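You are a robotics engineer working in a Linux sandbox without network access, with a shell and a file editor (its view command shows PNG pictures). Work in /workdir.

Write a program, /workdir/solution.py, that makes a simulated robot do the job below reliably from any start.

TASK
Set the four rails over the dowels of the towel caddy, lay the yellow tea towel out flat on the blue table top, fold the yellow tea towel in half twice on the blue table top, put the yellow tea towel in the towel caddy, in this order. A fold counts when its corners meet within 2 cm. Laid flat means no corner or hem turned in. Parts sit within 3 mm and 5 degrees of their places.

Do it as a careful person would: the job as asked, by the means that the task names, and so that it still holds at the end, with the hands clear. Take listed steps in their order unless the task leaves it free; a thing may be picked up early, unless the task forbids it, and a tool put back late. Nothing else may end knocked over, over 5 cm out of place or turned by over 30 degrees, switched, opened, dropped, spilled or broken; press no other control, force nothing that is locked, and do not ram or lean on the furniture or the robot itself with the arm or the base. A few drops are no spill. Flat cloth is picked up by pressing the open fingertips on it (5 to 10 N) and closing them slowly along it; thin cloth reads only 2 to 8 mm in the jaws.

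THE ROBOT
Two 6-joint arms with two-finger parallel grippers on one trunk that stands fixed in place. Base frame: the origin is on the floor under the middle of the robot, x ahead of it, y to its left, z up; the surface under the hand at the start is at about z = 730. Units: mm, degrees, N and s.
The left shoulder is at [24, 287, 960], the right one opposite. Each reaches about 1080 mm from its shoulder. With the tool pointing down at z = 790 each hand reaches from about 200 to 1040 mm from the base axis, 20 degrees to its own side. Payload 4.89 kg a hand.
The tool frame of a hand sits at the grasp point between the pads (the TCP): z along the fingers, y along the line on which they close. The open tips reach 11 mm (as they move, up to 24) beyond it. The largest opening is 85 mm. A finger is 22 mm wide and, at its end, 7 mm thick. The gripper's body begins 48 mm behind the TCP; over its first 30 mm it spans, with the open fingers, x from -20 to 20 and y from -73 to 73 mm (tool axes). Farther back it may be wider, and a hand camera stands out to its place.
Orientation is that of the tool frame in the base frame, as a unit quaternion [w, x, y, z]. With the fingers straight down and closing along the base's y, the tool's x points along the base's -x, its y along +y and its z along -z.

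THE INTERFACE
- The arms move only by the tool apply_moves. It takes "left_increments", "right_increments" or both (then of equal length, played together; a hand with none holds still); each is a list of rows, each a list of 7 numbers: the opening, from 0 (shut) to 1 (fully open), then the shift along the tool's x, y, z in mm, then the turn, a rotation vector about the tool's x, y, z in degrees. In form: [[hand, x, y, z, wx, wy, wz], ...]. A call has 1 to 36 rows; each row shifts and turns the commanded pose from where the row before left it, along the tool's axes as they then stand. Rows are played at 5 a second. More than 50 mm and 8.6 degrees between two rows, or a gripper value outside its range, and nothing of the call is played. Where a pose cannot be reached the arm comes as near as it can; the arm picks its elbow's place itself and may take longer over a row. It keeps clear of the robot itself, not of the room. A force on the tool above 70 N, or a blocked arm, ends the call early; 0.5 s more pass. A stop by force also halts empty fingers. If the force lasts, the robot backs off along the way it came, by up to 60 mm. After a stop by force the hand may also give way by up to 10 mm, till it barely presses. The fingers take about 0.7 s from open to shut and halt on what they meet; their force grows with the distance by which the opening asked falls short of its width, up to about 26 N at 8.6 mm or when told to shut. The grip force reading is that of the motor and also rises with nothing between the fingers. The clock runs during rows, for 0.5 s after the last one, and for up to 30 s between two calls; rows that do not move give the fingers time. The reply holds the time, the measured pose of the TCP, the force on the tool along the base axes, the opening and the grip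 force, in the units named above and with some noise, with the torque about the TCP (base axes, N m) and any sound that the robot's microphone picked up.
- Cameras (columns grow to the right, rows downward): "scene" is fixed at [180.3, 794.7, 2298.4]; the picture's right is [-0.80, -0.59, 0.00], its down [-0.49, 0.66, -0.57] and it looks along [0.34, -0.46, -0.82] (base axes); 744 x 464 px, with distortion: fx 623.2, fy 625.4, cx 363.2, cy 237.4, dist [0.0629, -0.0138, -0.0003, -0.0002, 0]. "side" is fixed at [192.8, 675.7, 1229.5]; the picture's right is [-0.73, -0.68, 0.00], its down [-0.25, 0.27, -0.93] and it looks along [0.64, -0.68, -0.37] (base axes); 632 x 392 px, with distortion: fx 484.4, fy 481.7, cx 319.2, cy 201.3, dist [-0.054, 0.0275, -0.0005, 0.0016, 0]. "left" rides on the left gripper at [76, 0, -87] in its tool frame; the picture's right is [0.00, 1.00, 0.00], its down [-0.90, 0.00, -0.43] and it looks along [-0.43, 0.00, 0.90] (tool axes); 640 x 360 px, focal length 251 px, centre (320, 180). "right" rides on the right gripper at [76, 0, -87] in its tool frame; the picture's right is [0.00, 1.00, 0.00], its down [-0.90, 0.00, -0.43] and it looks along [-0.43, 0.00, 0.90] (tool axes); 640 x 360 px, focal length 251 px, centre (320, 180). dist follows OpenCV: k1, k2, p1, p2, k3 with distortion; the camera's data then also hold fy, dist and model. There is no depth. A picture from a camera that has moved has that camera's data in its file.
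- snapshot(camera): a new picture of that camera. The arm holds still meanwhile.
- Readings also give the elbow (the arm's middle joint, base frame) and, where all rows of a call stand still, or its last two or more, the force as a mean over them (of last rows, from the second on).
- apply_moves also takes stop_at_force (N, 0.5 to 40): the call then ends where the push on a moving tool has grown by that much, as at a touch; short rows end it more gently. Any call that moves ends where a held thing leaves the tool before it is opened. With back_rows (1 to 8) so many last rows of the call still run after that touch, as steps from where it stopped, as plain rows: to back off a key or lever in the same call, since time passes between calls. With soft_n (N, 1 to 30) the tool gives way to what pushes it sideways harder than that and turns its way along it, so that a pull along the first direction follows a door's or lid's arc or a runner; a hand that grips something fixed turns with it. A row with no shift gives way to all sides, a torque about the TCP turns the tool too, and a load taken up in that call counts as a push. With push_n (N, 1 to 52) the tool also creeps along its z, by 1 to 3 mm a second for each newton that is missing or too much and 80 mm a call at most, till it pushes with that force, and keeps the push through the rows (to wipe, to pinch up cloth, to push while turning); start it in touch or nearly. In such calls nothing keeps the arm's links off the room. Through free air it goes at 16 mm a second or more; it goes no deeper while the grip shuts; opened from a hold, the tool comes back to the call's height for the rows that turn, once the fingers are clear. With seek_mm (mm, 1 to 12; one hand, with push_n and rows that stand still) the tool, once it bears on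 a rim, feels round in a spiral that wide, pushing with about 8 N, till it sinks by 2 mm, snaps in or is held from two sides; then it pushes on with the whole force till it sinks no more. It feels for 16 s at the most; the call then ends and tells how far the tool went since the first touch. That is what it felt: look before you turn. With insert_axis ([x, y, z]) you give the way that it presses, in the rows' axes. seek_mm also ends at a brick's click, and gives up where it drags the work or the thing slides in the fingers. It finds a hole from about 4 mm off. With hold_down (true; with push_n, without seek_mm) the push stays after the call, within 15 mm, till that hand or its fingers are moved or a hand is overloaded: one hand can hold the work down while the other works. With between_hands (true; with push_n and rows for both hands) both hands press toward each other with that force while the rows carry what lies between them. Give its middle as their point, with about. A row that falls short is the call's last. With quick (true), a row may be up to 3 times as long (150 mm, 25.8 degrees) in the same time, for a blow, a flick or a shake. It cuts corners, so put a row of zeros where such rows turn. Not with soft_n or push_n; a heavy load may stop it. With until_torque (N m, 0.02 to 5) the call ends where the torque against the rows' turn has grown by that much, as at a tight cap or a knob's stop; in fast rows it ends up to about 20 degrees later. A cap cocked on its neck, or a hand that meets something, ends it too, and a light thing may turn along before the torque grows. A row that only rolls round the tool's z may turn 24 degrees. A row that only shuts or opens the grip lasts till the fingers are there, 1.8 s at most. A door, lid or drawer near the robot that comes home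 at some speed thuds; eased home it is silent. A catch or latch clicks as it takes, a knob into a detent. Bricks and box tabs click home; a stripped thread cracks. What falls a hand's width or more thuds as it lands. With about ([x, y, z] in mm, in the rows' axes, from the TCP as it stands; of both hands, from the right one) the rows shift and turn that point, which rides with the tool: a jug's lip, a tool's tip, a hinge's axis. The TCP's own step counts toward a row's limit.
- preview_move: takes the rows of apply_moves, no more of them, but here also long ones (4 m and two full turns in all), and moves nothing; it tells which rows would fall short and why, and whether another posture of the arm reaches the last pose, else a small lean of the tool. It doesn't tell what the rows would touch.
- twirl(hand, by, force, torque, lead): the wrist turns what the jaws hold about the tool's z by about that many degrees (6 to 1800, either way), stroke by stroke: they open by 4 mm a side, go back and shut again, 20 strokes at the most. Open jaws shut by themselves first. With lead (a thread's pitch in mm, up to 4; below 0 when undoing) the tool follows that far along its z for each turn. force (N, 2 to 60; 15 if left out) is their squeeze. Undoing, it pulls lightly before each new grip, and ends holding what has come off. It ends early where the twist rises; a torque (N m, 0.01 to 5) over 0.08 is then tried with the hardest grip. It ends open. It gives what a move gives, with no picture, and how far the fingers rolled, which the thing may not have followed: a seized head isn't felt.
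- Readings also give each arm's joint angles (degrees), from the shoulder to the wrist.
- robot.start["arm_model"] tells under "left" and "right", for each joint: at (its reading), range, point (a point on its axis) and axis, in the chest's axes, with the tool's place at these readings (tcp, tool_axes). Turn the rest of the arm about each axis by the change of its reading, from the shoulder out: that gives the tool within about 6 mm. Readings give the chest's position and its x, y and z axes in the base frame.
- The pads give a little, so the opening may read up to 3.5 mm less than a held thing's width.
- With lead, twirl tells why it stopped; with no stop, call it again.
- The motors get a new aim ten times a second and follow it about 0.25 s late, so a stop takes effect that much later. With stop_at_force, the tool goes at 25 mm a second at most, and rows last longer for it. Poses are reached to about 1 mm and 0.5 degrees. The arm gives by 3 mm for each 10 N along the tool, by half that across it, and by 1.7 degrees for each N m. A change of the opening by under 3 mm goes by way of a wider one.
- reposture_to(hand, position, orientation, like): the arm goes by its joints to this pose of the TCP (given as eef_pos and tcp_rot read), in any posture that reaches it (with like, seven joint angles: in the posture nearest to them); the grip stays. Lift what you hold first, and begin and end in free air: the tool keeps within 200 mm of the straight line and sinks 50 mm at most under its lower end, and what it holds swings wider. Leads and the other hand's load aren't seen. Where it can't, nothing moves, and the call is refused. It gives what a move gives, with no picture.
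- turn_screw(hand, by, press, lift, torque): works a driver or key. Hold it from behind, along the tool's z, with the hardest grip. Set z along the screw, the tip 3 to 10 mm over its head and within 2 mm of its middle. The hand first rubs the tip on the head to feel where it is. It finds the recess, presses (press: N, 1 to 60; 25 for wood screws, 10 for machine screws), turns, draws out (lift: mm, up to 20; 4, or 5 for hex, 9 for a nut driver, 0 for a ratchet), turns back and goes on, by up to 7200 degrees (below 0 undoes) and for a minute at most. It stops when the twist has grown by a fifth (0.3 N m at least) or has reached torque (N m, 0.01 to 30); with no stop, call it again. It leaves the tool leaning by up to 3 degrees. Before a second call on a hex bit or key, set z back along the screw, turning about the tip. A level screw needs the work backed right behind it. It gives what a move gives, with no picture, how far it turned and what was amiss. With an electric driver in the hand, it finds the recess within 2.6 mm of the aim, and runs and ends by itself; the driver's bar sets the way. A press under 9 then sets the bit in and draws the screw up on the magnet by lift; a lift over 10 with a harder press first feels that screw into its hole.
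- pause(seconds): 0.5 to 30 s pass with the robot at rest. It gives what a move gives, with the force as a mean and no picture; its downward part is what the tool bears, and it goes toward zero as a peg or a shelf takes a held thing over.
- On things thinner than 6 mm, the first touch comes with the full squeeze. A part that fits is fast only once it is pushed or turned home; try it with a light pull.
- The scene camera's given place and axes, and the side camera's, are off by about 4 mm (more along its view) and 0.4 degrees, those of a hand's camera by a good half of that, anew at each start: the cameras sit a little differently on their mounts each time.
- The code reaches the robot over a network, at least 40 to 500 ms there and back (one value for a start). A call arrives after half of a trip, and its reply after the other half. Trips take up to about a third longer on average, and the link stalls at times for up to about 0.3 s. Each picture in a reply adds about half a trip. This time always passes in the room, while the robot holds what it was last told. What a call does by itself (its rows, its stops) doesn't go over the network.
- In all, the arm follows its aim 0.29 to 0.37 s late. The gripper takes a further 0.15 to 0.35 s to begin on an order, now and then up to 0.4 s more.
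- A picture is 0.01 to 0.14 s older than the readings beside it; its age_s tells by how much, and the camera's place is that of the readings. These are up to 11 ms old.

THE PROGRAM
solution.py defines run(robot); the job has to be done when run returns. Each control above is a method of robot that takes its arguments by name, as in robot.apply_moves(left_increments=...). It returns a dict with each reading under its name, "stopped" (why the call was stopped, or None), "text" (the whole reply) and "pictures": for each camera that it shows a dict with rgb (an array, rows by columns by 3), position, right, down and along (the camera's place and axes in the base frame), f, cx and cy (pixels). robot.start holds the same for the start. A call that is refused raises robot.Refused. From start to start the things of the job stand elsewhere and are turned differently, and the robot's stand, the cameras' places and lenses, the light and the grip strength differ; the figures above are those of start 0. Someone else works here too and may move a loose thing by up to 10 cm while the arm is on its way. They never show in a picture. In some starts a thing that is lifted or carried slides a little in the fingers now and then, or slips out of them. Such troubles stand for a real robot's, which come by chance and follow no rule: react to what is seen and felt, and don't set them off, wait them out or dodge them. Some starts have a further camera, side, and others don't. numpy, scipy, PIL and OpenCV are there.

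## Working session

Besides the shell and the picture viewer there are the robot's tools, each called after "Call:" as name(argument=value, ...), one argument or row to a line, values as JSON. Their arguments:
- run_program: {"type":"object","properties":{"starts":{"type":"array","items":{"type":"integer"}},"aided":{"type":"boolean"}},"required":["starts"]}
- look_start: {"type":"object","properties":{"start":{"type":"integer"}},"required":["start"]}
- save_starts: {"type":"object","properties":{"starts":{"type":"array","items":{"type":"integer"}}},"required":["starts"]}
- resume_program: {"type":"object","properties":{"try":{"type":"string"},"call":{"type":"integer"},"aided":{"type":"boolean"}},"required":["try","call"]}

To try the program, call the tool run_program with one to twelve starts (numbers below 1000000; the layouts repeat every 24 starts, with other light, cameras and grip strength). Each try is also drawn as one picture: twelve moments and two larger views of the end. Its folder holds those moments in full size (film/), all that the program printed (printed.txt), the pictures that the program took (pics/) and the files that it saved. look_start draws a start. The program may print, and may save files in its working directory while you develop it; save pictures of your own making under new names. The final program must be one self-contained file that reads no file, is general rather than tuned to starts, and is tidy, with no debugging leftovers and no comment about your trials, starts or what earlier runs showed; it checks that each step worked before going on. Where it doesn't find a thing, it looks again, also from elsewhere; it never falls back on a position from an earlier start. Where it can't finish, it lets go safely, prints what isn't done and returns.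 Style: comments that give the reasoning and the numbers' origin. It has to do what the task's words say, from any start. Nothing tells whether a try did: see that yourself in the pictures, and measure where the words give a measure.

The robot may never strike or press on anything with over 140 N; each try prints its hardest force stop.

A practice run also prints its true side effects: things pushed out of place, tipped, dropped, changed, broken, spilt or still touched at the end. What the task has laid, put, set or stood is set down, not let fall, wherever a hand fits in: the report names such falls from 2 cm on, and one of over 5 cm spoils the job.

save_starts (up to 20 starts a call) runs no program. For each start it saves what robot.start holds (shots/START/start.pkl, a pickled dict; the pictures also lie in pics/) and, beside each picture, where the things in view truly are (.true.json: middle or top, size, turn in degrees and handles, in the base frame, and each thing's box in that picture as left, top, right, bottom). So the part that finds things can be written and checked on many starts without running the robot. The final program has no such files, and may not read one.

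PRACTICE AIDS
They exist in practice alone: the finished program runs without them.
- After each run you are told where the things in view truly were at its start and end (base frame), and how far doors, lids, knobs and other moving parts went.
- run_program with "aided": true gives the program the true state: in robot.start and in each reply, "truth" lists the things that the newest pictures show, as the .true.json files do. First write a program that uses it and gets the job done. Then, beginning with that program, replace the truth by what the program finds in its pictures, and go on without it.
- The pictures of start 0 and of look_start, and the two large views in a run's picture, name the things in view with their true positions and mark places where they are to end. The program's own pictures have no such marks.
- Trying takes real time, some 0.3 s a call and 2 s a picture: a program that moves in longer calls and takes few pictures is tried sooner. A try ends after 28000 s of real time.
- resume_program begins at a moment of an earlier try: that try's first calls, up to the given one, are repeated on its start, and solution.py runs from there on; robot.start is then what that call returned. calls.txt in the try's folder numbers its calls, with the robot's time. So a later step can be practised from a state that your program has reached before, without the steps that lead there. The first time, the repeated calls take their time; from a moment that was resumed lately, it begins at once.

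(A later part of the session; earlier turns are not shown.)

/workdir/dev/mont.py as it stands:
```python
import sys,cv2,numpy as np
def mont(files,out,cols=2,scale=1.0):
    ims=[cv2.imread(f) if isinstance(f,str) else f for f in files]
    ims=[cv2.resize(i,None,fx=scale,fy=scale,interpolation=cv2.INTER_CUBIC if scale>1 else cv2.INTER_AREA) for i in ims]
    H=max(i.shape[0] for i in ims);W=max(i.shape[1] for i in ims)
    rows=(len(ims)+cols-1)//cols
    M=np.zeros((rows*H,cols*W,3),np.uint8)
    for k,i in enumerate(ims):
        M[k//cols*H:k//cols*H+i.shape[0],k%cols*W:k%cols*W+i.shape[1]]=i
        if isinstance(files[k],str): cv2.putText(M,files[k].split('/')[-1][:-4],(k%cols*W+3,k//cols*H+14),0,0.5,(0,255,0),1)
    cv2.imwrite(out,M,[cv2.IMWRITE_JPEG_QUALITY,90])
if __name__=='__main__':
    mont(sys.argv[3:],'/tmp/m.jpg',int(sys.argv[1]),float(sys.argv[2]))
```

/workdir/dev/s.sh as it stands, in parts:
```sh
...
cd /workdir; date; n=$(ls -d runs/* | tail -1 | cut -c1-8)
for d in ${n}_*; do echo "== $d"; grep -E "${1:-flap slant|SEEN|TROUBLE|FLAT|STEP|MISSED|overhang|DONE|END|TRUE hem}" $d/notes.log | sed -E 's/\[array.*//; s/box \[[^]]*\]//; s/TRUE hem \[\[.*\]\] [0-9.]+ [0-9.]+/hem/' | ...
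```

Call:
run_program(
  starts=[25,26,27,28,29,30,31,32,33,34,35,36],
  aided=true,
)

```text
start 25: the program ran to its end; ended at 1002 s after 432 calls; force stops 0; side effects: none; picture: runs/045_start25/film.png
truly, at the start (base frame, mm): caddy rail middle [797.0, -193.0, 750.0], turned 0.0 degrees; caddy rail middle [757.0, -230.0, 750.0], turned -2.0 degrees; caddy rail middle [775.0, -413.0, 750.0], turned -39.0 degrees; caddy rail middle [794.0, -295.0, 750.0], turned -1.0 degrees; yellow tea towel middle [823.0, 409.0, 753.0], its own corners [[873.0, 494.0, 731.0], [917.0, 377.0, 732.0], [849.0, 350.0, 805.0], [769.0, 504.0, 731.0]], 23% lying open; blue table top top [860.0, 110.0, 730.0], turned -90.0 degrees; towel caddy top [785.0, -25.0, 742.0], turned -90.0 degrees; towel caddy middle [785.0, -25.0, 743.0], turned -90.0 degrees
truly, at the end (base frame, mm): caddy rail middle [935.0, -25.0, 762.0], turned 90.0 degrees; caddy rail middle [635.0, -25.0, 762.0], turned 90.0 degrees; caddy rail middle [785.0, -141.0, 762.0], turned 0.0 degrees; caddy rail middle [785.0, 91.0, 762.0], turned 0.0 degrees; yellow tea towel middle [762.0, 394.0, 731.0], its own corners [[916.0, 132.0, 731.0], [964.0, 620.0, 737.0], [612.0, 657.0, 732.0], [563.0, 165.0, 726.0]], 100% lying open; blue table top top [860.0, 110.0, 730.0], turned -90.0 degrees; towel caddy top [785.0, -25.0, 742.0], turned -90.0 degrees; tea towel middle [350.0, -768.0, 915.0], its own corners [[191.0, -643.0, 913.0], [193.0, -648.0, 915.0], [199.0, -647.0, 916.0], [204.0, -648.0, 918.0]], 26% lying open
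rails: stopped in row 8 (right hand): the held thing left the tool; the commanded pose is now the 64
folding: right hand out of reach, approached as far as the arm can: row 2 (row 2: the arm would meet the other arm; short by 8.0 mm and 0.0 degrees)

start 26: the program ran to its end; ended at 1002 s after 486 calls; force stops 0; side effects: tc towel is still touched; picture: runs/045_start26/film.png
truly, at the start (base frame, mm): caddy rail middle [828.0, -200.0, 750.0], turned -1.0 degrees; caddy rail middle [716.0, -438.0, 750.0], turned 167.0 degrees; caddy rail middle [762.0, -257.0, 750.0], turned -10.0 degrees; caddy rail middle [782.0, -336.0, 750.0], turned 168.0 degrees; yellow tea towel middle [746.0, 408.0, 753.0], its own corners [[792.0, 498.0, 731.0], [849.0, 373.0, 732.0], [791.0, 370.0, 792.0], [696.0, 488.0, 734.0]], 22% lying open; blue table top top [860.0, 110.0, 730.0], turned -90.0 degrees; towel caddy top [785.0, -25.0, 742.0], turned -90.0 degrees; towel caddy middle [785.0, -25.0, 743.0], turned -90.0 degrees
truly, at the end (base frame, mm): caddy rail middle [937.0, -26.0, 762.0], turned 90.0 degrees; caddy rail middle [786.0, -141.0, 762.0], turned 180.0 degrees; caddy rail middle [637.0, -23.0, 762.0], turned 89.0 degrees; caddy rail middle [787.0, 91.0, 762.0], turned 179.0 degrees; yellow tea towel middle [782.0, 397.0, 731.0], its own corners [[584.0, 178.0, 736.0], [651.0, 658.0, 731.0], [930.0, 628.0, 736.0], [866.0, 138.0, 739.0]], 89% lying open; blue table top top [860.0, 110.0, 730.0], turned -90.0 degrees; towel caddy top [787.0, -25.0, 742.0], turned -91.0 degrees; towel caddy middle [787.0, -25.0, 743.0], turned -91.0 degrees
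rails: stopped in row 9 (right hand): the held thing left the tool; the commanded pose is now the 42
rails: stopped in row 9 (right hand): the held thing left the tool; the commanded pose is now the 56

start 27: the program ran to its end; ended at 1002 s after 455 calls; force stops 0; side effects: tc towel is still touched; picture: runs/045_start27/film.png
truly, at the start (base frame, mm): caddy rail middle [764.0, -191.0, 750.0], turned 4.0 degrees; caddy rail middle [722.0, -240.0, 750.0], turned 4.0 degrees; caddy rail middle [755.0, -308.0, 750.0], turned 2.0 degrees; caddy rail middle [826.0, -392.0, 750.0], turned 24.0 degrees; yellow tea towel middle [740.0, 403.0, 752.0], its own corners [[803.0, 478.0, 731.0], [820.0, 350.0, 732.0], [771.0, 357.0, 791.0], [727.0, 498.0, 736.0]], 21% lying open; blue table top top [860.0, 110.0, 730.0], turned -90.0 degrees; towel caddy top [785.0, -25.0, 742.0], turned -90.0 degrees
truly, at the end (base frame, mm): caddy rail middle [933.0, -32.0, 762.0], turned 87.0 degrees; caddy rail middle [634.0, -19.0, 762.0], turned 88.0 degrees; caddy rail middle [789.0, 90.0, 762.0], turned -3.0 degrees; caddy rail middle [778.0, -142.0, 762.0], turned -3.0 degrees; yellow tea towel middle [738.0, 386.0, 731.0], its own corners [[913.0, 624.0, 735.0], [918.0, 141.0, 735.0], [566.0, 143.0, 752.0], [566.0, 625.0, 759.0]], 98% lying open; blue table top top [860.0, 110.0, 730.0], turned -90.0 degrees; towel caddy top [784.0, -26.0, 742.0], turned -92.0 degrees; towel caddy middle [784.0, -26.0, 743.0], turned -92.0 degrees
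spreading: the other end of the long hem does not lie open 192
folding: right hand out of reach, approached as far as the arm can: row 2 (row 2: the arm would meet the other arm; short by 26.0 mm and 1.0 degrees)

start 28: the program ran to its end; ended at 1001 s after 470 calls; force stops 0; side effects: tc towel is still touched; picture: runs/045_start28/film.png
truly, at the start (base frame, mm): caddy rail middle [730.0, -300.0, 750.0], turned -1.0 degrees; caddy rail middle [717.0, -343.0, 750.0], turned -2.0 degrees; caddy rail middle [775.0, -382.0, 750.0], turned 0.0 degrees; caddy rail middle [799.0, -451.0, 750.0], turned 9.0 degrees; yellow tea towel middle [811.0, 307.0, 754.0], its own corners [[888.0, 382.0, 731.0], [885.0, 245.0, 731.0], [824.0, 245.0, 803.0], [783.0, 405.0, 731.0]], 22% lying open; blue table top top [860.0, 10.0, 730.0], turned -90.0 degrees; towel caddy top [785.0, -125.0, 742.0], turned -90.0 degrees; towel caddy middle [785.0, -125.0, 743.0], turned -90.0 degrees; caddy leaflet middle [1044.0, -180.0, 870.0], turned -90.0 degrees
truly, at the end (base frame, mm): caddy rail middle [935.0, -125.0, 762.0], turned 90.0 degrees; caddy rail middle [635.0, -125.0, 762.0], turned 90.0 degrees; caddy rail middle [785.0, -8.0, 762.0], turned 0.0 degrees; caddy rail middle [784.0, -240.0, 762.0], turned 0.0 degrees; yellow tea towel middle [785.0, 162.0, 733.0], its own corners [[568.0, 250.0, 732.0], [1023.0, 244.0, 732.0], [1025.0, 242.0, 731.0], [566.0, 249.0, 724.0]], 45% lying open; blue table top top [860.0, 10.0, 730.0], turned -90.0 degrees; towel caddy top [785.0, -125.0, 742.0], turned -90.0 degrees; towel caddy middle [785.0, -125.0, 743.0], turned -90.0 degrees

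start 29: the program ran to its end; ended at 1003 s after 402 calls; force stops 0; side effects: none; picture: runs/045_start29/film.png
truly, at the start (base frame, mm): caddy rail middle [771.0, -194.0, 750.0], turned -3.0 degrees; caddy rail middle [822.0, -276.0, 750.0], turned -8.0 degrees; caddy rail middle [709.0, -325.0, 750.0], turned -179.0 degrees; caddy rail middle [843.0, -412.0, 750.0], turned 25.0 degrees; yellow tea towel middle [841.0, 341.0, 753.0], its own corners [[927.0, 387.0, 731.0], [903.0, 262.0, 731.0], [837.0, 311.0, 803.0], [865.0, 443.0, 742.0]], 22% lying open; blue table top top [860.0, 110.0, 730.0], turned -90.0 degrees; towel caddy top [785.0, -25.0, 742.0], turned -90.0 degrees; towel caddy middle [785.0, -25.0, 743.0], turned -90.0 degrees; caddy leaflet middle [1044.0, -80.0, 870.0], turned -90.0 degrees
truly, at the end (base frame, mm): caddy rail middle [936.0, -27.0, 762.0], turned 90.0 degrees; caddy rail middle [636.0, -25.0, 762.0], turned 90.0 degrees; caddy rail middle [787.0, 90.0, 762.0], turned 180.0 degrees; caddy rail middle [786.0, -142.0, 762.0], turned 0.0 degrees; yellow tea towel middle [777.0, 384.0, 731.0], its own corners [[614.0, 643.0, 731.0], [593.0, 152.0, 731.0], [942.0, 128.0, 738.0], [969.0, 613.0, 731.0]], 98% lying open; blue table top top [860.0, 110.0, 730.0], turned -90.0 degrees; towel caddy top [786.0, -25.0, 742.0], turned -90.0 degrees; tea towel middle [350.0, -768.0, 915.0], its own corners [[191.0, -643.0, 913.0], [193.0, -648.0, 915.0], [199.0, -647.0, 916.0], [204.0, -648.0, 918.0]], 26% lying open
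spreading: right hand out of reach, approached as far as the arm can: row 5 (row 5: joint 3 at its en 196
folding: right hand out of reach, approached as far as the arm can: row 2 (row 2: the arm would meet the other arm; short by 15.0 mm and 0.0 degrees)

start 30: the program ran to its end; ended at 1000 s after 449 calls; force stops 0; side effects: none; picture: runs/045_start30/film.png
truly, at the start (base frame, mm): caddy rail middle [724.0, -284.0, 750.0], turned 1.0 degrees; caddy rail middle [775.0, -337.0, 750.0], turned -6.0 degrees; caddy rail middle [831.0, -519.0, 750.0], turned -16.0 degrees; caddy rail middle [728.0, -422.0, 750.0], turned -179.0 degrees; yellow tea towel middle [826.0, 244.0, 753.0], its own corners [[912.0, 294.0, 731.0], [894.0, 168.0, 732.0], [830.0, 199.0, 795.0], [841.0, 345.0, 747.0]], 22% lying open; blue table top top [860.0, 10.0, 730.0], turned -90.0 degrees; towel caddy top [785.0, -125.0, 742.0], turned -90.0 degrees; towel caddy middle [785.0, -125.0, 743.0], turned -90.0 degrees
truly, at the end (base frame, mm): caddy rail middle [936.0, -125.0, 762.0], turned 90.0 degrees; caddy rail middle [636.0, -123.0, 762.0], turned 90.0 degrees; caddy rail middle [785.0, -239.0, 762.0], turned 0.0 degrees; caddy rail middle [785.0, -8.0, 762.0], turned 180.0 degrees; yellow tea towel middle [798.0, 202.0, 732.0], its own corners [[1020.0, 333.0, 737.0], [561.0, 238.0, 709.0], [565.0, 236.0, 697.0], [1017.0, 331.0, 733.0]], 50% lying open; blue table top top [860.0, 10.0, 730.0], turned -90.0 degrees; towel caddy top [785.0, -124.0, 742.0], turned -90.0 degrees
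rails: stopped in row 14 (right hand): the held thing left the tool; the commanded pose is now th 43
rails: stopped in row 13 (right hand): the held thing left the tool; the commanded pose is now th 57
folding: the towel's corners do not meet
folding: the towel does not lie at the table's edge

start 31: the program ran to its end; ended at 1000 s after 443 calls; force stops 0; side effects: tc towel is still touched; picture: runs/045_start31/film.png
truly, at the start (base frame, mm): caddy rail middle [750.0, -297.0, 750.0], turned 0.0 degrees; caddy rail middle [737.0, -444.0, 750.0], turned -11.0 degrees; caddy rail middle [799.0, -368.0, 750.0], turned -1.0 degrees; caddy rail middle [776.0, -545.0, 750.0], turned 159.0 degrees; yellow tea towel middle [736.0, 252.0, 754.0], its own corners [[816.0, 306.0, 731.0], [786.0, 169.0, 734.0], [709.0, 203.0, 818.0], [745.0, 370.0, 737.0]], 21% lying open; blue table top top [860.0, 10.0, 730.0], turned -90.0 degrees; towel caddy top [785.0, -125.0, 742.0], turned -90.0 degrees; towel caddy middle [785.0, -125.0, 743.0], turned -90.0 degrees
truly, at the end (base frame, mm): caddy rail middle [934.0, -127.0, 762.0], turned 90.0 degrees; caddy rail middle [783.0, -11.0, 762.0], turned 0.0 degrees; caddy rail middle [634.0, -127.0, 762.0], turned 90.0 degrees; caddy rail middle [783.0, -244.0, 762.0], turned 180.0 degrees; yellow tea towel middle [714.0, 163.0, 957.0], its own corners [[771.0, 142.0, 731.0], [693.0, 132.0, 891.0], [688.0, 108.0, 1171.0], [726.0, 223.0, 823.0]], 8% lying open; blue table top top [860.0, 10.0, 730.0], turned -90.0 degrees; towel caddy top [783.0, -127.0, 742.0], turned -90.0 degrees; towel caddy middle [783.0, -127.0, 743.0], turned -90.0 degrees
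rails: the towel caddy is not to be seen 89
rails: the towel caddy is not to be seen 101
rails: the towel caddy is not to be seen 113
rails: the towel caddy is not to be seen 125
spreading: the fingers did not get all of the near side 265
spreading: the fingers did not get all of the near side 291
spreading: left hand out of reach, approached as far as the arm can: row 16 (row 16: the arm would me 308
spreading: the other end of the long hem does not lie open 363
spreading: the other end of the long hem does not lie open 420

start 32: the program ran to its end; ended at 1002 s after 478 calls; force stops 0; side effects: none; picture: runs/045_start32/film.png
truly, at the start (base frame, mm): caddy rail middle [827.0, -186.0, 750.0], turned 1.0 degrees; caddy rail middle [795.0, -247.0, 750.0], turned -4.0 degrees; caddy rail middle [730.0, -318.0, 750.0], turned 1.0 degrees; caddy rail middle [789.0, -458.0, 750.0], turned -15.0 degrees; yellow tea towel middle [732.0, 377.0, 753.0], its own corners [[800.0, 449.0, 731.0], [814.0, 323.0, 732.0], [761.0, 324.0, 798.0], [709.0, 472.0, 732.0]], 21% lying open; blue table top top [860.0, 110.0, 730.0], turned -90.0 degrees; towel caddy top [785.0, -25.0, 742.0], turned -90.0 degrees; towel caddy middle [785.0, -25.0, 743.0], turned -90.0 degrees; caddy leaflet middle [1048.0, -140.0, 870.0], turned -91.0 degrees
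truly, at the end (base frame, mm): caddy rail middle [932.0, -27.0, 762.0], turned 90.0 degrees; caddy rail middle [632.0, -27.0, 762.0], turned 90.0 degrees; caddy rail middle [782.0, 90.0, 762.0], turned 0.0 degrees; caddy rail middle [783.0, -142.0, 762.0], turned 0.0 degrees; yellow tea towel middle [830.0, 419.0, 735.0], its own corners [[623.0, 530.0, 731.0], [892.0, 120.0, 745.0], [677.0, 334.0, 731.0], [913.0, 712.0, 743.0]], 59% lying open; blue table top top [860.0, 110.0, 730.0], turned -90.0 degrees; towel caddy top [782.0, -27.0, 742.0], turned -90.0 degrees; towel caddy middle [782.0, -27.0, 743.0], turned -90.0 degrees; caddy leaflet middle [1048.0, -140.0, 870.0], turned -91.0 degrees
rails: stopped in row 1 (right hand): the held thing left the tool; the commanded pose is now the 48
rails: stopped in row 3 (left hand): the held thing left the tool; the commanded pose is now the  100
folding: right hand out of reach, approached as far as the arm can: row 2 (row 2: the arm would meet the other arm; short by 14.0 mm and 0.0 degrees)
spreading: right hand out of reach, approached as far as the arm can: row 6 (row 6: joint 3 at its en 474

start 33: the program ran to its end; ended at 354 s after 198 calls; force stops 0; side effects: none; picture: runs/045_start33/film.png
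truly, at the start (base frame, mm): caddy rail middle [724.0, -273.0, 750.0], turned 0.0 degrees; caddy rail middle [777.0, -321.0, 750.0], turned -1.0 degrees; caddy rail middle [722.0, -541.0, 750.0], turned 4.0 degrees; caddy rail middle [719.0, -453.0, 750.0], turned -3.0 degrees; yellow tea towel middle [803.0, 351.0, 754.0], its own corners [[843.0, 431.0, 760.0], [879.0, 282.0, 731.0], [827.0, 300.0, 798.0], [780.0, 453.0, 731.0]], 21% lying open; blue table top top [860.0, 10.0, 730.0], turned -90.0 degrees; towel caddy top [785.0, -125.0, 742.0], turned -90.0 degrees; towel caddy middle [785.0, -125.0, 743.0], turned -90.0 degrees
truly, at the end (base frame, mm): caddy rail middle [767.0, -166.0, 762.0], turned 65.0 degrees; caddy rail middle [777.0, -321.0, 750.0], turned -1.0 degrees; caddy rail middle [722.0, -541.0, 750.0], turned 4.0 degrees; caddy rail middle [719.0, -453.0, 750.0], turned -3.0 degrees; yellow tea towel middle [803.0, 351.0, 754.0], its own corners [[843.0, 431.0, 760.0], [879.0, 282.0, 731.0], [827.0, 300.0, 798.0], [780.0, 453.0, 731.0]], 21% lying open; blue table top top [860.0, 10.0, 730.0], turned -90.0 degrees; towel caddy top [785.0, -125.0, 742.0], turned -90.0 degrees
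rails: stopped in row 9 (right hand): the held thing left the tool; the commanded pose is now the 42
rails: stopped in row 18 (right hand): the held thing left the tool; the commanded pose is now th 56
rails: the rail is no longer where it was seen 67
rails: the rail is no longer where it was seen 77
rails: the rail is no longer where it was seen 87
rails: the rail is no longer where it was seen 96
rails: the rail is no longer where it was seen 106
rails: the rail is no longer where it was seen 116
rails: the rail is no longer where it was seen 125
rails: the rail is no longer where it was seen 134
rails: the rail is no longer where it was seen 143
rails: the rail is no longer where it was seen 152
rails: the rail is no longer where it was seen 162
rails: the rail is no longer where it was seen 171
rails: the rail is no longer where it was seen 180
rails: the rail is no longer where it was seen 189
Not done: setting the four rails, laying the towel out flat, folding it twice, putting it in the caddy (only 0 of the four rails are set).

start 34: the program ran to its end; ended at 1003 s after 438 calls; force stops 0; side effects: tc towel is still touched; picture: runs/045_start34/film.png
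truly, at the start (base frame, mm): caddy rail middle [774.0, -433.0, 750.0], turned -36.0 degrees; caddy rail middle [796.0, -192.0, 750.0], turned 180.0 degrees; caddy rail middle [806.0, -250.0, 750.0], turned 6.0 degrees; caddy rail middle [872.0, -322.0, 750.0], turned 3.0 degrees; yellow tea towel middle [848.0, 404.0, 754.0], its own corners [[930.0, 455.0, 731.0], [913.0, 323.0, 734.0], [864.0, 378.0, 782.0], [854.0, 518.0, 731.0]], 22% lying open; blue table top top [860.0, 110.0, 730.0], turned -90.0 degrees; towel caddy top [785.0, -25.0, 742.0], turned -90.0 degrees; tea towel middle [350.0, -768.0, 915.0], its own corners [[191.0, -643.0, 913.0], [193.0, -648.0, 915.0], [199.0, -647.0, 916.0], [204.0, -648.0, 918.0]], 26% lying open; top left unit drawer middle [270.0, -856.0, 776.0], slid to 0.0 (shut 0.0, open 600.0)
truly, at the end (base frame, mm): caddy rail middle [782.0, -139.0, 762.0], turned -2.0 degrees; caddy rail middle [935.0, -27.0, 762.0], turned -92.0 degrees; caddy rail middle [635.0, -19.0, 762.0], turned 88.0 degrees; caddy rail middle [788.0, 93.0, 762.0], turned -2.0 degrees; yellow tea towel middle [843.0, 396.0, 741.0], its own corners [[646.0, 332.0, 733.0], [960.0, 676.0, 731.0], [676.0, 471.0, 731.0], [874.0, 120.0, 777.0]], 54% lying open; blue table top top [860.0, 110.0, 730.0], turned -90.0 degrees; towel caddy top [785.0, -23.0, 742.0], turned -92.0 degrees; towel caddy middle [785.0, -23.0, 743.0], turned -92.0 degrees; caddy leaflet middle [1046.0, -81.0, 870.0], turned -90.0 degrees
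truly, parts that move: top left unit drawer slides from 0 (shut) to 600 (open) mm: 0 at the start, 0 to 0 on the way, 0 at the end
spreading: the other end of the long hem does not lie open 179
folding: right hand out of reach, approached as far as the arm can: row 2 (row 2: the arm would meet the other arm; short by 28.0 mm and 0.0 degrees)
spreading: the pinch took no cloth 395

start 35: the program ran to its end; ended at 1001 s after 499 calls; force stops 0; side effects: tc towel is still touched; picture: runs/045_start35/film.png
truly, at the start (base frame, mm): caddy rail middle [723.0, -421.0, 750.0], turned -7.0 degrees; caddy rail middle [873.0, -634.0, 750.0], turned 171.0 degrees; caddy rail middle [803.0, -486.0, 750.0], turned -1.0 degrees; caddy rail middle [881.0, -564.0, 750.0], turned 8.0 degrees; yellow tea towel middle [815.0, 99.0, 753.0], its own corners [[890.0, 170.0, 731.0], [897.0, 36.0, 732.0], [846.0, 59.0, 768.0], [785.0, 203.0, 731.0]], 25% lying open; blue table top top [860.0, -90.0, 730.0], turned -90.0 degrees; towel caddy top [785.0, -225.0, 742.0], turned -90.0 degrees; towel caddy middle [785.0, -225.0, 743.0], turned -90.0 degrees
truly, at the end (base frame, mm): caddy rail middle [934.0, -226.0, 762.0], turned 89.0 degrees; caddy rail middle [782.0, -341.0, 762.0], turned 180.0 degrees; caddy rail middle [634.0, -223.0, 762.0], turned 90.0 degrees; caddy rail middle [784.0, -108.0, 762.0], turned -1.0 degrees; yellow tea towel middle [813.0, 175.0, 733.0], its own corners [[666.0, -84.0, 733.0], [651.0, 411.0, 733.0], [942.0, 416.0, 765.0], [888.0, -44.0, 732.0]], 79% lying open; blue table top top [860.0, -90.0, 730.0], turned -90.0 degrees; towel caddy top [784.0, -225.0, 742.0], turned -91.0 degrees; towel caddy middle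 [784.0, -225.0, 743.0], turned -91.0 degrees; caddy leaflet middle [1050.0, -267.0, 870.0], turned -89.0 degrees
rails: stopped in row 18 (right hand): the held thing left the tool; the commanded pose is now th 71
rails: the rail has slid too far in the fingers 86
rails: the rail has slid too far in the fingers 108
rails: the rail has slid too far in the fingers 178
rails: no loose rail is to be seen 190
rails: the rail has slid too far in the fingers 205
folding: the towel's corners do not meet

start 36: the program ran to its end; ended at 1001 s after 443 calls; force stops 0; side effects: tc towel is still touched; picture: runs/045_start36/film.png
truly, at the start (base frame, mm): caddy rail middle [815.0, -192.0, 750.0], turned 4.0 degrees; caddy rail middle [794.0, -253.0, 750.0], turned -1.0 degrees; caddy rail middle [731.0, -440.0, 750.0], turned -174.0 degrees; caddy rail middle [762.0, -330.0, 750.0], turned -160.0 degrees; yellow tea towel middle [755.0, 417.0, 755.0], its own corners [[835.0, 474.0, 731.0], [829.0, 348.0, 731.0], [769.0, 369.0, 806.0], [758.0, 518.0, 731.0]], 22% lying open; blue table top top [860.0, 110.0, 730.0], turned -90.0 degrees; towel caddy top [785.0, -25.0, 742.0], turned -90.0 degrees; towel caddy middle [785.0, -25.0, 743.0], turned -90.0 degrees
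truly, at the end (base frame, mm): caddy rail middle [933.0, -26.0, 762.0], turned 90.0 degrees; caddy rail middle [634.0, -24.0, 762.0], turned 90.0 degrees; caddy rail middle [783.0, -142.0, 762.0], turned 180.0 degrees; caddy rail middle [783.0, 90.0, 762.0], turned 180.0 degrees; yellow tea towel middle [689.0, 245.0, 1000.0], its own corners [[767.0, 289.0, 1076.0], [662.0, 265.0, 766.0], [736.0, 191.0, 754.0], [762.0, 305.0, 1124.0]], 11% lying open; blue table top top [860.0, 110.0, 730.0], turned -90.0 degrees; towel caddy top [783.0, -25.0, 742.0], turned -90.0 degrees; towel caddy middle [783.0, -25.0, 743.0], turned -90.0 degrees
spreading: the fingers did not get all of the near side 221
folding: right hand out of reach, approached as far as the arm can: row 2 (row 2: the arm would meet the other arm; short by 4.0 mm and 0.0 degrees)
spreading: right hand out of reach, approached as far as the arm can: row 4 (row 4: joint 3 at its en 375
```

```bash
cd /workdir; for d in runs/045_*; do echo "== $d"; grep -E "CAL|RAILS|SEEN|TROUBLE|FLAT|STEP|MISSED|DONE" $d/notes.log | sed -E 's/\[array.*//; s/box \[[^]]*\]//; s/CAL (left|right) \[.*\] /CAL \1 /; s/SEEN +//; s/area //; s/slack /s/; s/ hem .*//; s/xmin //; s/right hand out of reach, approached as far as the arm can: //' | cut -c1-70 | tr '\n' '|' | cut -c1-1500; echo; done
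```

```text
== runs/045_start25
[16] CAL left 1.0|[32] CAL right 1.0|[130] RAILS 228.6|[138] 20.3 [236. 225.] 0.23 s54.2 bl 48.5 693|[193] 95.5 [502. 306.] 0.82 s15.1 bl 7.4 585|[202] 90.2 [500. 304.] 0.81 s14.7 bl 8.4 653|[221] 90.0 [494. 308.] 0.83 s7.5 bl 4.2 579|[230] 83.6 [495. 357.] 0.98 s18.2 bl 13.9 566|[239] 86.1 [500. 361.] 0.98 s12.2 bl 7.5 585|[248] 89.4 [499. 360.] 0.98 s10.8 bl 7.8 608|[248] FLAT 520.8|[248] STEP first_fold|[263] 90.0 [500. 184.] 0.5 s12.1 bl 8.5 605|[268] TROUBLE row 2 (row 2: the arm would meet the other arm; sho|[283] 1.7 [500. 179.] 0.48 s12.5 bl 10.5 594|[332] 87.9 [496. 320.] 0.87 s18.3 bl 13.0 573|[341] 85.3 [491. 325.] 0.85 s19.2 bl 7.5 606|[360] 88.5 [495. 297.] 0.73 s27.9 bl 6.4 578|[369] 82.9 [503. 345.] 0.88 s30.4 bl 10.8 575|[378] 87.4 [496. 345.] 0.88 s32.9 bl 6.4 606|[397] 90.5 [498. 277.] 0.75 s11.6 bl 5.9 578|[406] 83.7 [496. 324.] 0.87 s15.0 bl 8.1 588|[425] 88.2 [501. 310.] 0.83 s20.1 bl 6.8 576|

== runs/045_start26
[16] CAL left 1.0|[32] CAL right 1.0|[205] RAILS 364.7|[217] 46.0 [226. 223.] 0.22 s54.5 bl 49.5 624|[268] 90.0 [504. 332.] 0.84 s33.0 bl 9.5 589|[287] 90.4 [504. 281.] 0.76 s16.8 bl 9.4 577|[296] 84.2 [504. 327.] 0.9 s21.2 bl 9.6 592|[315] 89.8 [500. 280.] 0.76 s12.6 bl 7.6 579|[324] 81.9 [506. 325.] 0.9 s14.1 bl 8.1 586|[333] 86.5 [508. 328.] 0.9 s13.0 bl 7.2 616|[352] 89.3 [501. 279.] 0.76 s15.2 bl 6.2 579|[361] 82.9 [506. 328.] 0.9 s16.6 bl 8.8 583|[370] 86.1 [502. 327.] 0.9 s15.6 bl 7.7 604|[447] 95.6 [499. 362.] 0.97 s36.6 bl 30.2 570|[456] 91.6 [500. 360.] 0.99 s35.3 bl 28.8 601|[475] 90.7 [501. 282.] 0.76 s16.1 bl 11.1 574|[484] 82.8 [502. 324.] 0.89 s17.0 bl 11.9 589|

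== runs/045_start27
[16] CAL left 1.0|[32] CAL right 1.0|[125] RAILS 222.3|[135] 129.3 [227. 222.] 0.21 s50.8 bl 44.9 628|[192] TROUBLE the other end of the long|[256] 88.1 [510. 354.] 0.95 s45.6 bl 34.2 568|[265] 87.3 [502. 363.] 0.98 s48.8 bl 33.6 596|[284] 90.2 [499. 279.] 0.75 s12.2 bl 7.5 578|[293] 83.1 [501. 326.] 0.88 s22.8 bl 10.3 589|[312] 89.4 [498. 312.] 0.83 s15.8 bl 7.5 578|[321] 83.7 [505. 362.] 0.99 s32.6 bl 17.3 569|[330] 88.2 [504. 362.] 1.0 s16.0 bl 7.1 595|[330] FLAT 679.6|[330] STEP first_fold|[345] 90.4 [505. 189.] 0.51 s14.6 bl 7.6 605|[350] TROUBLE row 2 (row 2: the arm would meet the other arm; sho|[369] 1.7 [502. 183.] 0.5 s9.7 bl 5.8 594|[427] 86.1 [500. 355.] 0.95 s29.7 bl 23.2 566|[436] 86.2 [495. 364.] 0.95 s22.6 bl 12.0 579|[445] 89.8 [487. 357.] 0.95 s20.1 bl 7.5 605|

== runs/045_start28
[16] CAL left 1.0|[34] CAL right 1.0|[122] RAILS 206.6|[130] 31.0 [231. 226.] 0.22 s53.8 bl 49.5 693|[191] 85.5 [509. 315.] 0.83 s25.5 bl 12.4 579|[200] 88.6 [512. 314.] 0.83 s29.3 bl 11.3 634|[219] 89.8 [500. 279.] 0.75 s11.7 bl 8.5 577|[228] 87.7 [504. 328.] 0.89 s19.0 bl 9.3 630|[247] 90.0 [502. 276.] 0.76 s11.4 bl 7.4 579|[256] 89.1 [506. 326.] 0.9 s16.1 bl 6.7 633|[275] 89.6 [501. 279.] 0.75 s13.8 bl 8.4 579|[284] 88.2 [501. 326.] 0.89 s14.5 bl 6.2 630|[397] 86.1 [497. 319.] 0.85 s22.5 bl 11.9 579|[406] 87.8 [496. 320.] 0.85 s20.5 bl 5.4 630|[425] 90.8 [497. 315.] 0.84 s16.4 bl 7.0 579|[434] 88.8 [499. 364.] 0.99 s14.0 bl 6.5 591|[434] FLAT 897.0|[434] STEP first_fold|[449] 89.6 [500. 189.] 0.51 s14.3 bl 6.5 606|[458] 12.1 [495. 182.] 0.45 s51.6 bl 29.5 588|[467] 0.8 [497. 183.] 0.45 s58.3 bl 36.1 607|[467] STEP second_fold|

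== runs/045_start29
[16] CAL left 1.0|[32] CAL right 1.0|[124] RAILS 240.7|[140] 82.3 [231. 225.] 0.22 s61.8 bl 38.5 722|[192] 87.2 [493. 355.] 0.87 s70.6 bl 36.5 567|[196] TROUBLE row 5 (row 5: joint 3 at its end (1 is at the shoul|[206] 86.1 [500. 360.] 0.96 s46.8 bl 35.9 590|[225] 91.1 [502. 318.] 0.85 s20.9 bl 9.2 578|[234] 85.2 [497. 361.] 0.98 s26.0 bl 15.8 572|[243] 87.8 [500. 363.] 0.99 s12.7 bl 6.6 590|[243] FLAT 553.2|[243] STEP first_fold|[258] 91.0 [507. 185.] 0.5 s15.2 bl 9.9 612|[263] TROUBLE row 2 (row 2: the arm would meet the other arm; sho|[282] 3.1 [501. 186.] 0.49 s24.4 bl 13.5 593|[330] 92.6 [489. 323.] 0.84 s23.6 bl 12.4 581|[339] 87.5 [492. 322.] 0.85 s18.3 bl 12.1 633|[358] 90.4 [483. 299.] 0.73 s28.7 bl 14.7 576|[367] 85.6 [487. 335.] 0.86 s26.5 bl 13.6 599|[386] 88.8 [483. 315.] 0.82 s18.3 bl 8.4 578|[395] 83.1 [493. 363.] 0.96 s19.1 bl 12.1 564|

== runs/045_start30
[16] CAL left 1.0|[32] CAL right 1.0|[150] RAILS 272.2|[166] 83.3 [245. 225.] 0.23 s61.7 bl 40.3 708|[254] 90.3 [505. 351.] 0.94 s25.3 bl 14.9 568|[263] 90.8 [498. 360.] 0.97 s21.8 bl 13.7 606|[263] FLAT 537.6|[263] STEP first_fold|[278] 90.2 [503. 203.] 0.52 s22.8 bl 10.7 591|[278] TROUBLE the towel's corners do not meet|[294] 90.2 [501. 203.] 0.51 s21.8 bl 11.7 592|[379] 85.9 [495. 312.] 0.81 s40.0 bl 27.4 583|[388] 85.4 [501. 315.] 0.8 s41.4 bl 26.7 626|[407] 90.7 [492. 308.] 0.81 s14.5 bl 6.7 578|[416] 88.4 [501. 365.] 0.99 s16.0 bl 10.8 598|[416] FLAT 906.7|[416] STEP first_fold|[431] 89.6 [507. 191.] 0.51 s17.4 bl 7.7 607|[440] 11.7 [497. 185.] 0.46 s68.3 bl 40.0 587|[440] STEP second_fold|[446] MISSED the towel does not lie at the table's edge|

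== runs/045_start31
[16] CAL left 1.0|[32] CAL right 1.0|[174] RAILS 379.1|[190] 160.3 [226. 224.] 0.21 s51.1 bl 40.8 626|[248] 87.0 [495. 341.] 0.86 s55.3 bl 46.0 569|[265] TROUBLE the fingers did not get all of the near side|[274] 86.4 [498. 295.] 0.74 s57.9 bl 46.1 574|[291] TROUBLE the fingers did not get all of the near side|[300] 87.8 [496. 245.] 0.62 s58.0 bl 47.9 575|[308] TROUBLE left hand out of reach, approached as far as the arm can|[318] 88.3 [493. 191.] 0.48 s56.2 bl 47.8 577|[363] TROUBLE the other end of the long|[420] TROUBLE the other end of the long|

== runs/045_start32
[18] CAL left 1.0|[34] CAL right 1.0|[199] RAILS 351.0|[215] 125.7 [229. 221.] 0.21 s51.4 bl 43.4 613|[271] 85.2 [492. 306.] 0.76 s57.6 bl 20.1 583|[280] 82.8 [493. 308.] 0.75 s55.1 bl 18.0 604|[299] 89.6 [502. 276.] 0.75 s15.6 bl 8.4 578|[308] 82.4 [507. 326.] 0.9 s15.1 bl 7.0 587|[317] 86.5 [509. 323.] 0.89 s17.5 bl 8.2 614|[336] 92.5 [499. 315.] 0.84 s25.8 bl 9.1 575|[345] 86.2 [501. 362.] 0.99 s22.6 bl 15.4 571|[354] 89.4 [501. 367.] 1.0 s12.7 bl 5.5 595|[354] FLAT 715.2|[354] STEP first_fold|[369] 91.1 [505. 188.] 0.51 s11.3 bl 6.0 610|[374] TROUBLE row 2 (row 2: the arm would meet the other arm; sho|[397] 2.6 [504. 187.] 0.51 s10.6 bl 7.6 595|[474] TROUBLE row 6 (row 6: joint 3 at its end (1 is at the shoul|

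== runs/045_start33
[16] CAL left 1.0|[32] CAL right 1.0|

== runs/045_start34
[16] CAL left 1.0|[32] CAL right 1.0|[131] RAILS 248.2|[139] 151.4 [227. 224.] 0.22 s47.1 bl 39.6 730|[179] TROUBLE the other end of the long|[234] 86.8 [503. 361.] 0.96 s37.9 bl 17.3 568|[243] 87.7 [502. 365.] 0.99 s16.7 bl 9.1 587|[252] 89.0 [502. 362.] 0.99 s21.3 bl 9.1 602|[252] FLAT 524.1|[252] STEP first_fold|[267] 90.0 [508. 190.] 0.51 s14.8 bl 9.5 604|[272] TROUBLE row 2 (row 2: the arm would meet the other arm; sho|[289] 3.3 [507. 193.] 0.51 s20.5 bl 11.7 593|[340] 90.9 [463. 306.] 0.54 s157.4 bl 88.1 666|[395] TROUBLE the pinch took no cloth|[405] 87.2 [567. 288.] 0.57 s169.5 bl 69.8 651|

== runs/045_start35
[16] CAL left 1.0|[34] CAL right 1.0|[237] RAILS 408.0|[245] 5.0 [250. 237.] 0.25 s70.8 bl 59.6 676|[314] 78.2 [498. 321.] 0.77 s55.3 bl 12.0 585|[323] 85.1 [500. 319.] 0.76 s56.8 bl 9.1 651|[342] 92.2 [501. 317.] 0.85 s29.6 bl 10.5 577|[351] 90.7 [501. 363.] 1.01 s11.1 bl 7.8 598|[351] FLAT 674.7|[351] STEP first_fold|[366] 89.4 [502. 186.] 0.51 s11.5 bl 7.7 613|[375] 61.4 [434. 187.] 0.41 s58.7 bl 23.9 580|[375] TROUBLE the towel's corners do not meet|[393] 61.2 [435. 187.] 0.41 s58.8 bl 24.2 579|[487] 87.9 [512. 319.] 0.85 s22.7 bl 9.0 582|[496] 89.4 [516. 322.] 0.8 s40.8 bl 10.0 645|

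== runs/045_start36
[16] CAL left 1.0|[32] CAL right 1.0|[127] RAILS 250.1|[139] 85.2 [231. 221.] 0.21 s57.8 bl 42.5 640|[195] 87.2 [504. 322.] 0.83 s44.3 bl 16.8 579|[204] 84.5 [506. 328.] 0.81 s63.0 bl 13.1 600|[221] TROUBLE the fingers did not get all of the near side|[230] 90.8 [511. 294.] 0.79 s28.4 bl 8.1 580|[239] 85.2 [506. 326.] 0.86 s33.9 bl 11.8 595|[258] 89.8 [502. 309.] 0.84 s13.7 bl 7.6 579|[267] 83.5 [505. 361.] 0.99 s35.6 bl 22.0 567|[276] 87.4 [505. 361.] 0.99 s16.7 bl 10.5 591|[276] FLAT 614.9|[276] STEP first_fold|[291] 90.4 [506. 189.] 0.5 s14.0 bl 7.2 604|[296] TROUBLE row 2 (row 2: the arm would meet the other arm; sho|[315] 2.9 [504. 181.] 0.49 s18.0 bl 10.6 592|[375] TROUBLE row 4 (row 4: joint 3 at its end (1 is at the shoul|[384] 87.2 [525. 246.] 0.44 s163.1 bl 30.9 685|
```

```bash
cd /workdir; python3 - <<'E'
import sys; sys.path.insert(0,'dev')
from mont import mont
import cv2
def g(s,n):
    im=cv2.imread('runs/045_start%d/o%04d.png'%(s,n))[80:430,110:610].copy(); cv2.putText(im,'%d %d'%(s,n),(5,15),0,.5,(0,255,0)); return im
mont([g(28,n) for n in (200,219,228,247,256,425)]+[g(26,n) for n in (287,296,315,324)]+[g(31,248),g(31,274)],'/tmp/m.jpg',4,0.8)
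E
grep -E "^\[2(0|1|2)[0-9]\]" runs/045_start28/notes.log | cut -c1-150; awk '$0 ~ / 2(0[1-9]|1[0-6]|2[0-4]) /' runs/045_start28/moves.log | cut -c1-110
```

```text
[200] SEEN box [793. 289.] 88.6 [512. 314.] area 0.83 slack 29.3 bl 11.3 xmin 634 hem 488 15
[200] TRUE  [[640,41,731],[664,533,731],[922,539,740],[917,71,732]] 0.82 759.0 [279, 493, 258, 468]
[207] ends {'left': 531, 'right': 32}
[207] TRUE edge [[565,41,717],[567,529,713],[838,545,740],[837,73,732]] 0.81 750.0 [274, 488, 273, 472]
[211] overhang 1 6 [2.3, 2.1] [array([ 0. , -1.2,  0. ]), array([ 0. , -0.6,  2.6])]
[213] TRUE hung [[558,52,1122],[557,515,1124],[584,538,770],[589,58,780]] 0.17 1124.0 [343, 463, 356, 480]
[219] SEEN box [717. 290.] 89.8 [500. 279.] area 0.75 slack 11.7 bl 8.5 xmin 577 hem 495 11
[219] TRUE  [[822,44,733],[826,531,736],[577,544,688],[586,59,691]] 0.78 739.0 [240, 487, 254, 485]
[228] SEEN box [792. 290.] 87.7 [504. 328.] area 0.89 slack 19.0 bl 9.3 xmin 630 hem 488 10
[228] TRUE  [[911,38,732],[933,527,735],[646,548,735],[635,57,735]] 0.89 741.0 [277, 490, 288, 491]
left 0.3 [722.8 478.2 784. ] [724.0, 478.3, 784.7] [-0.9, -0.2, -0.5] 0.1 16.6 383.6 201 
right 0.2 [701.3  90.5 784. ] [701.8, 91.5, 782.4] [-0.4, -0.8, -0.6] 0.0 19.0 383.6 201 
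left 0.2 [722.8 478.2 729. ] [724.3, 479.0, 755.3] [-1.5, 0.0, 3.3] 0.1 17.1 385.8 202 stopped in row 7 (left 
right 0.2 [701.3  90.5 729. ] [702.4, 91.9, 755.3] [0.3, -0.1, 1.1] 0.0 18.9 387.9 203 stopped in row 7 (right
left 0.3 [620.6 481.  754.3] [621.2, 481.0, 755.1] [0.4, -0.7, 4.2] 0.1 17.1 390.4 204 
right 0.3 [620.6  92.8 754.3] [621.1, 91.9, 755.3] [1.1, -0.8, 5.8] 0.0 18.6 390.4 204 
left 0.4 [620.6 481.  844. ] [620.4, 480.7, 840.8] [0.3, -0.5, 0.1] 0.1 17.1 391.5 205 
right 0.5 [620.6  92.8 844. ] [619.9, 93.8, 840.6] [-1.4, -0.7, -1.1] 0.0 18.6 391.5 205 
left 0.6 [ 606.2  286.9 1065.7] [606.9, 284.3, 1061.7] [-0.2, 0.0, 0.1] 84.9 0.0 393.8 206 
left 0.4 [553.1 517.  723. ] [550.4, 519.4, 724.1] [0.4, 0.2, 0.4] 73.9 0.1 398.3 208 
right 0.4 [553.1  46.  723. ] [552.0, 47.4, 718.6] [-0.9, -0.5, 0.1] 74.0 0.1 398.3 208 
left 0.4 [592.1 517.  725. ] [593.3, 517.4, 726.1] [-0.3, 0.2, 0.0] 73.9 0.1 399.8 209 
right 0.4 [592.1  46.  725. ] [592.1, 45.1, 726.2] [0.7, 0.4, -0.2] 74.0 0.0 399.8 209 
left 0.4 [591.1 517.  774. ] [591.7, 517.3, 775.0] [1.1, -0.6, 0.4] 73.9 0.1 402.7 210 
right 0.4 [591.1  46.  774. ] [590.7, 45.3, 775.7] [-0.5, -0.3, -0.6] 74.0 0.0 402.7 210 
left 0.5 [560.1 520.1 751.7] [561.3, 520.7, 752.7] [0.0, -1.2, 0.0] 2.3 26.7 405.5 211 
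right 0.2 [560.1  43.  751.7] [559.6, 41.7, 753.9] [0.0, -0.6, 2.6] 2.1 26.8 405.5 211 
left 0.2 [ 556.6  520.1 1122.8] [557.2, 517.5, 1123.2] [1.0, -0.7, -0.9] 2.3 26.5 409.6 212 
right 0.4 [ 556.6   43.  1122.8] [558.5, 44.2, 1122.1] [0.3, 0.0, -0.1] 1.6 26.8 409.6 212 
left 0.5 [859.6 525.4 769.8] [860.0, 526.0, 768.6] [-1.3, -0.2, 0.5] 2.3 26.9 415.6 214 
right 0.5 [859.6  48.4 769.8] [859.7, 47.6, 768.3] [0.2, -0.2, 0.6] 1.6 26.6 415.6 214 
left 0.5 [901.6 525.4 879.8] [901.8, 526.0, 878.6] [0.0, 0.0, -0.8] 20.1 0.0 418.3 215 
right 0.4 [897.5  46.1 878.6] [898.9, 46.2, 877.3] [0.4, 0.0, 0.0] 19.6 0.0 418.3 215 
right 0.4 [897.5  46.1 930. ] [898.6, 46.3, 927.7] [0.6, 0.6, 0.7] 19.6 0.0 419.4 216 
left 0.3 [750.8 482.  784. ] [748.5, 482.5, 783.9] [-0.3, -0.2, -0.3] 0.0 21.1 431.6 220 
right 0.5 [742.2  94.5 783.2] [743.1, 93.2, 781.5] [0.0, -0.3, 0.3] 0.2 21.6 431.6 220 
left 0.3 [750.8 482.  729. ] [748.8, 482.6, 755.2] [-0.2, -0.4, 2.0] 0.0 21.5 433.8 221 stopped in row 7 (left
right 0.5 [742.2  94.5 728.2] [743.3, 93.4, 757.3] [-0.4, -0.1, 1.6] 0.2 21.5 435.8 222 stopped in row 7 (righ
left 0.4 [857.6 480.7 754.2] [857.5, 480.7, 755.0] [-2.3, 0.1, 7.4] 0.0 22.0 438.5 223 
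right 0.2 [851.4  93.1 756.3] [850.4, 92.6, 757.1] [-0.5, 0.3, 1.7] 0.2 21.3 438.5 223 
left 0.4 [857.6 480.7 844. ] [856.7, 481.6, 839.5] [-0.3, 0.9, -0.9] 0.0 22.2 439.6 224 
right 0.2 [851.4  93.1 843.2] [852.3, 92.8, 842.5] [0.3, -0.9, 0.1] 0.2 21.5 439.6 224 
```

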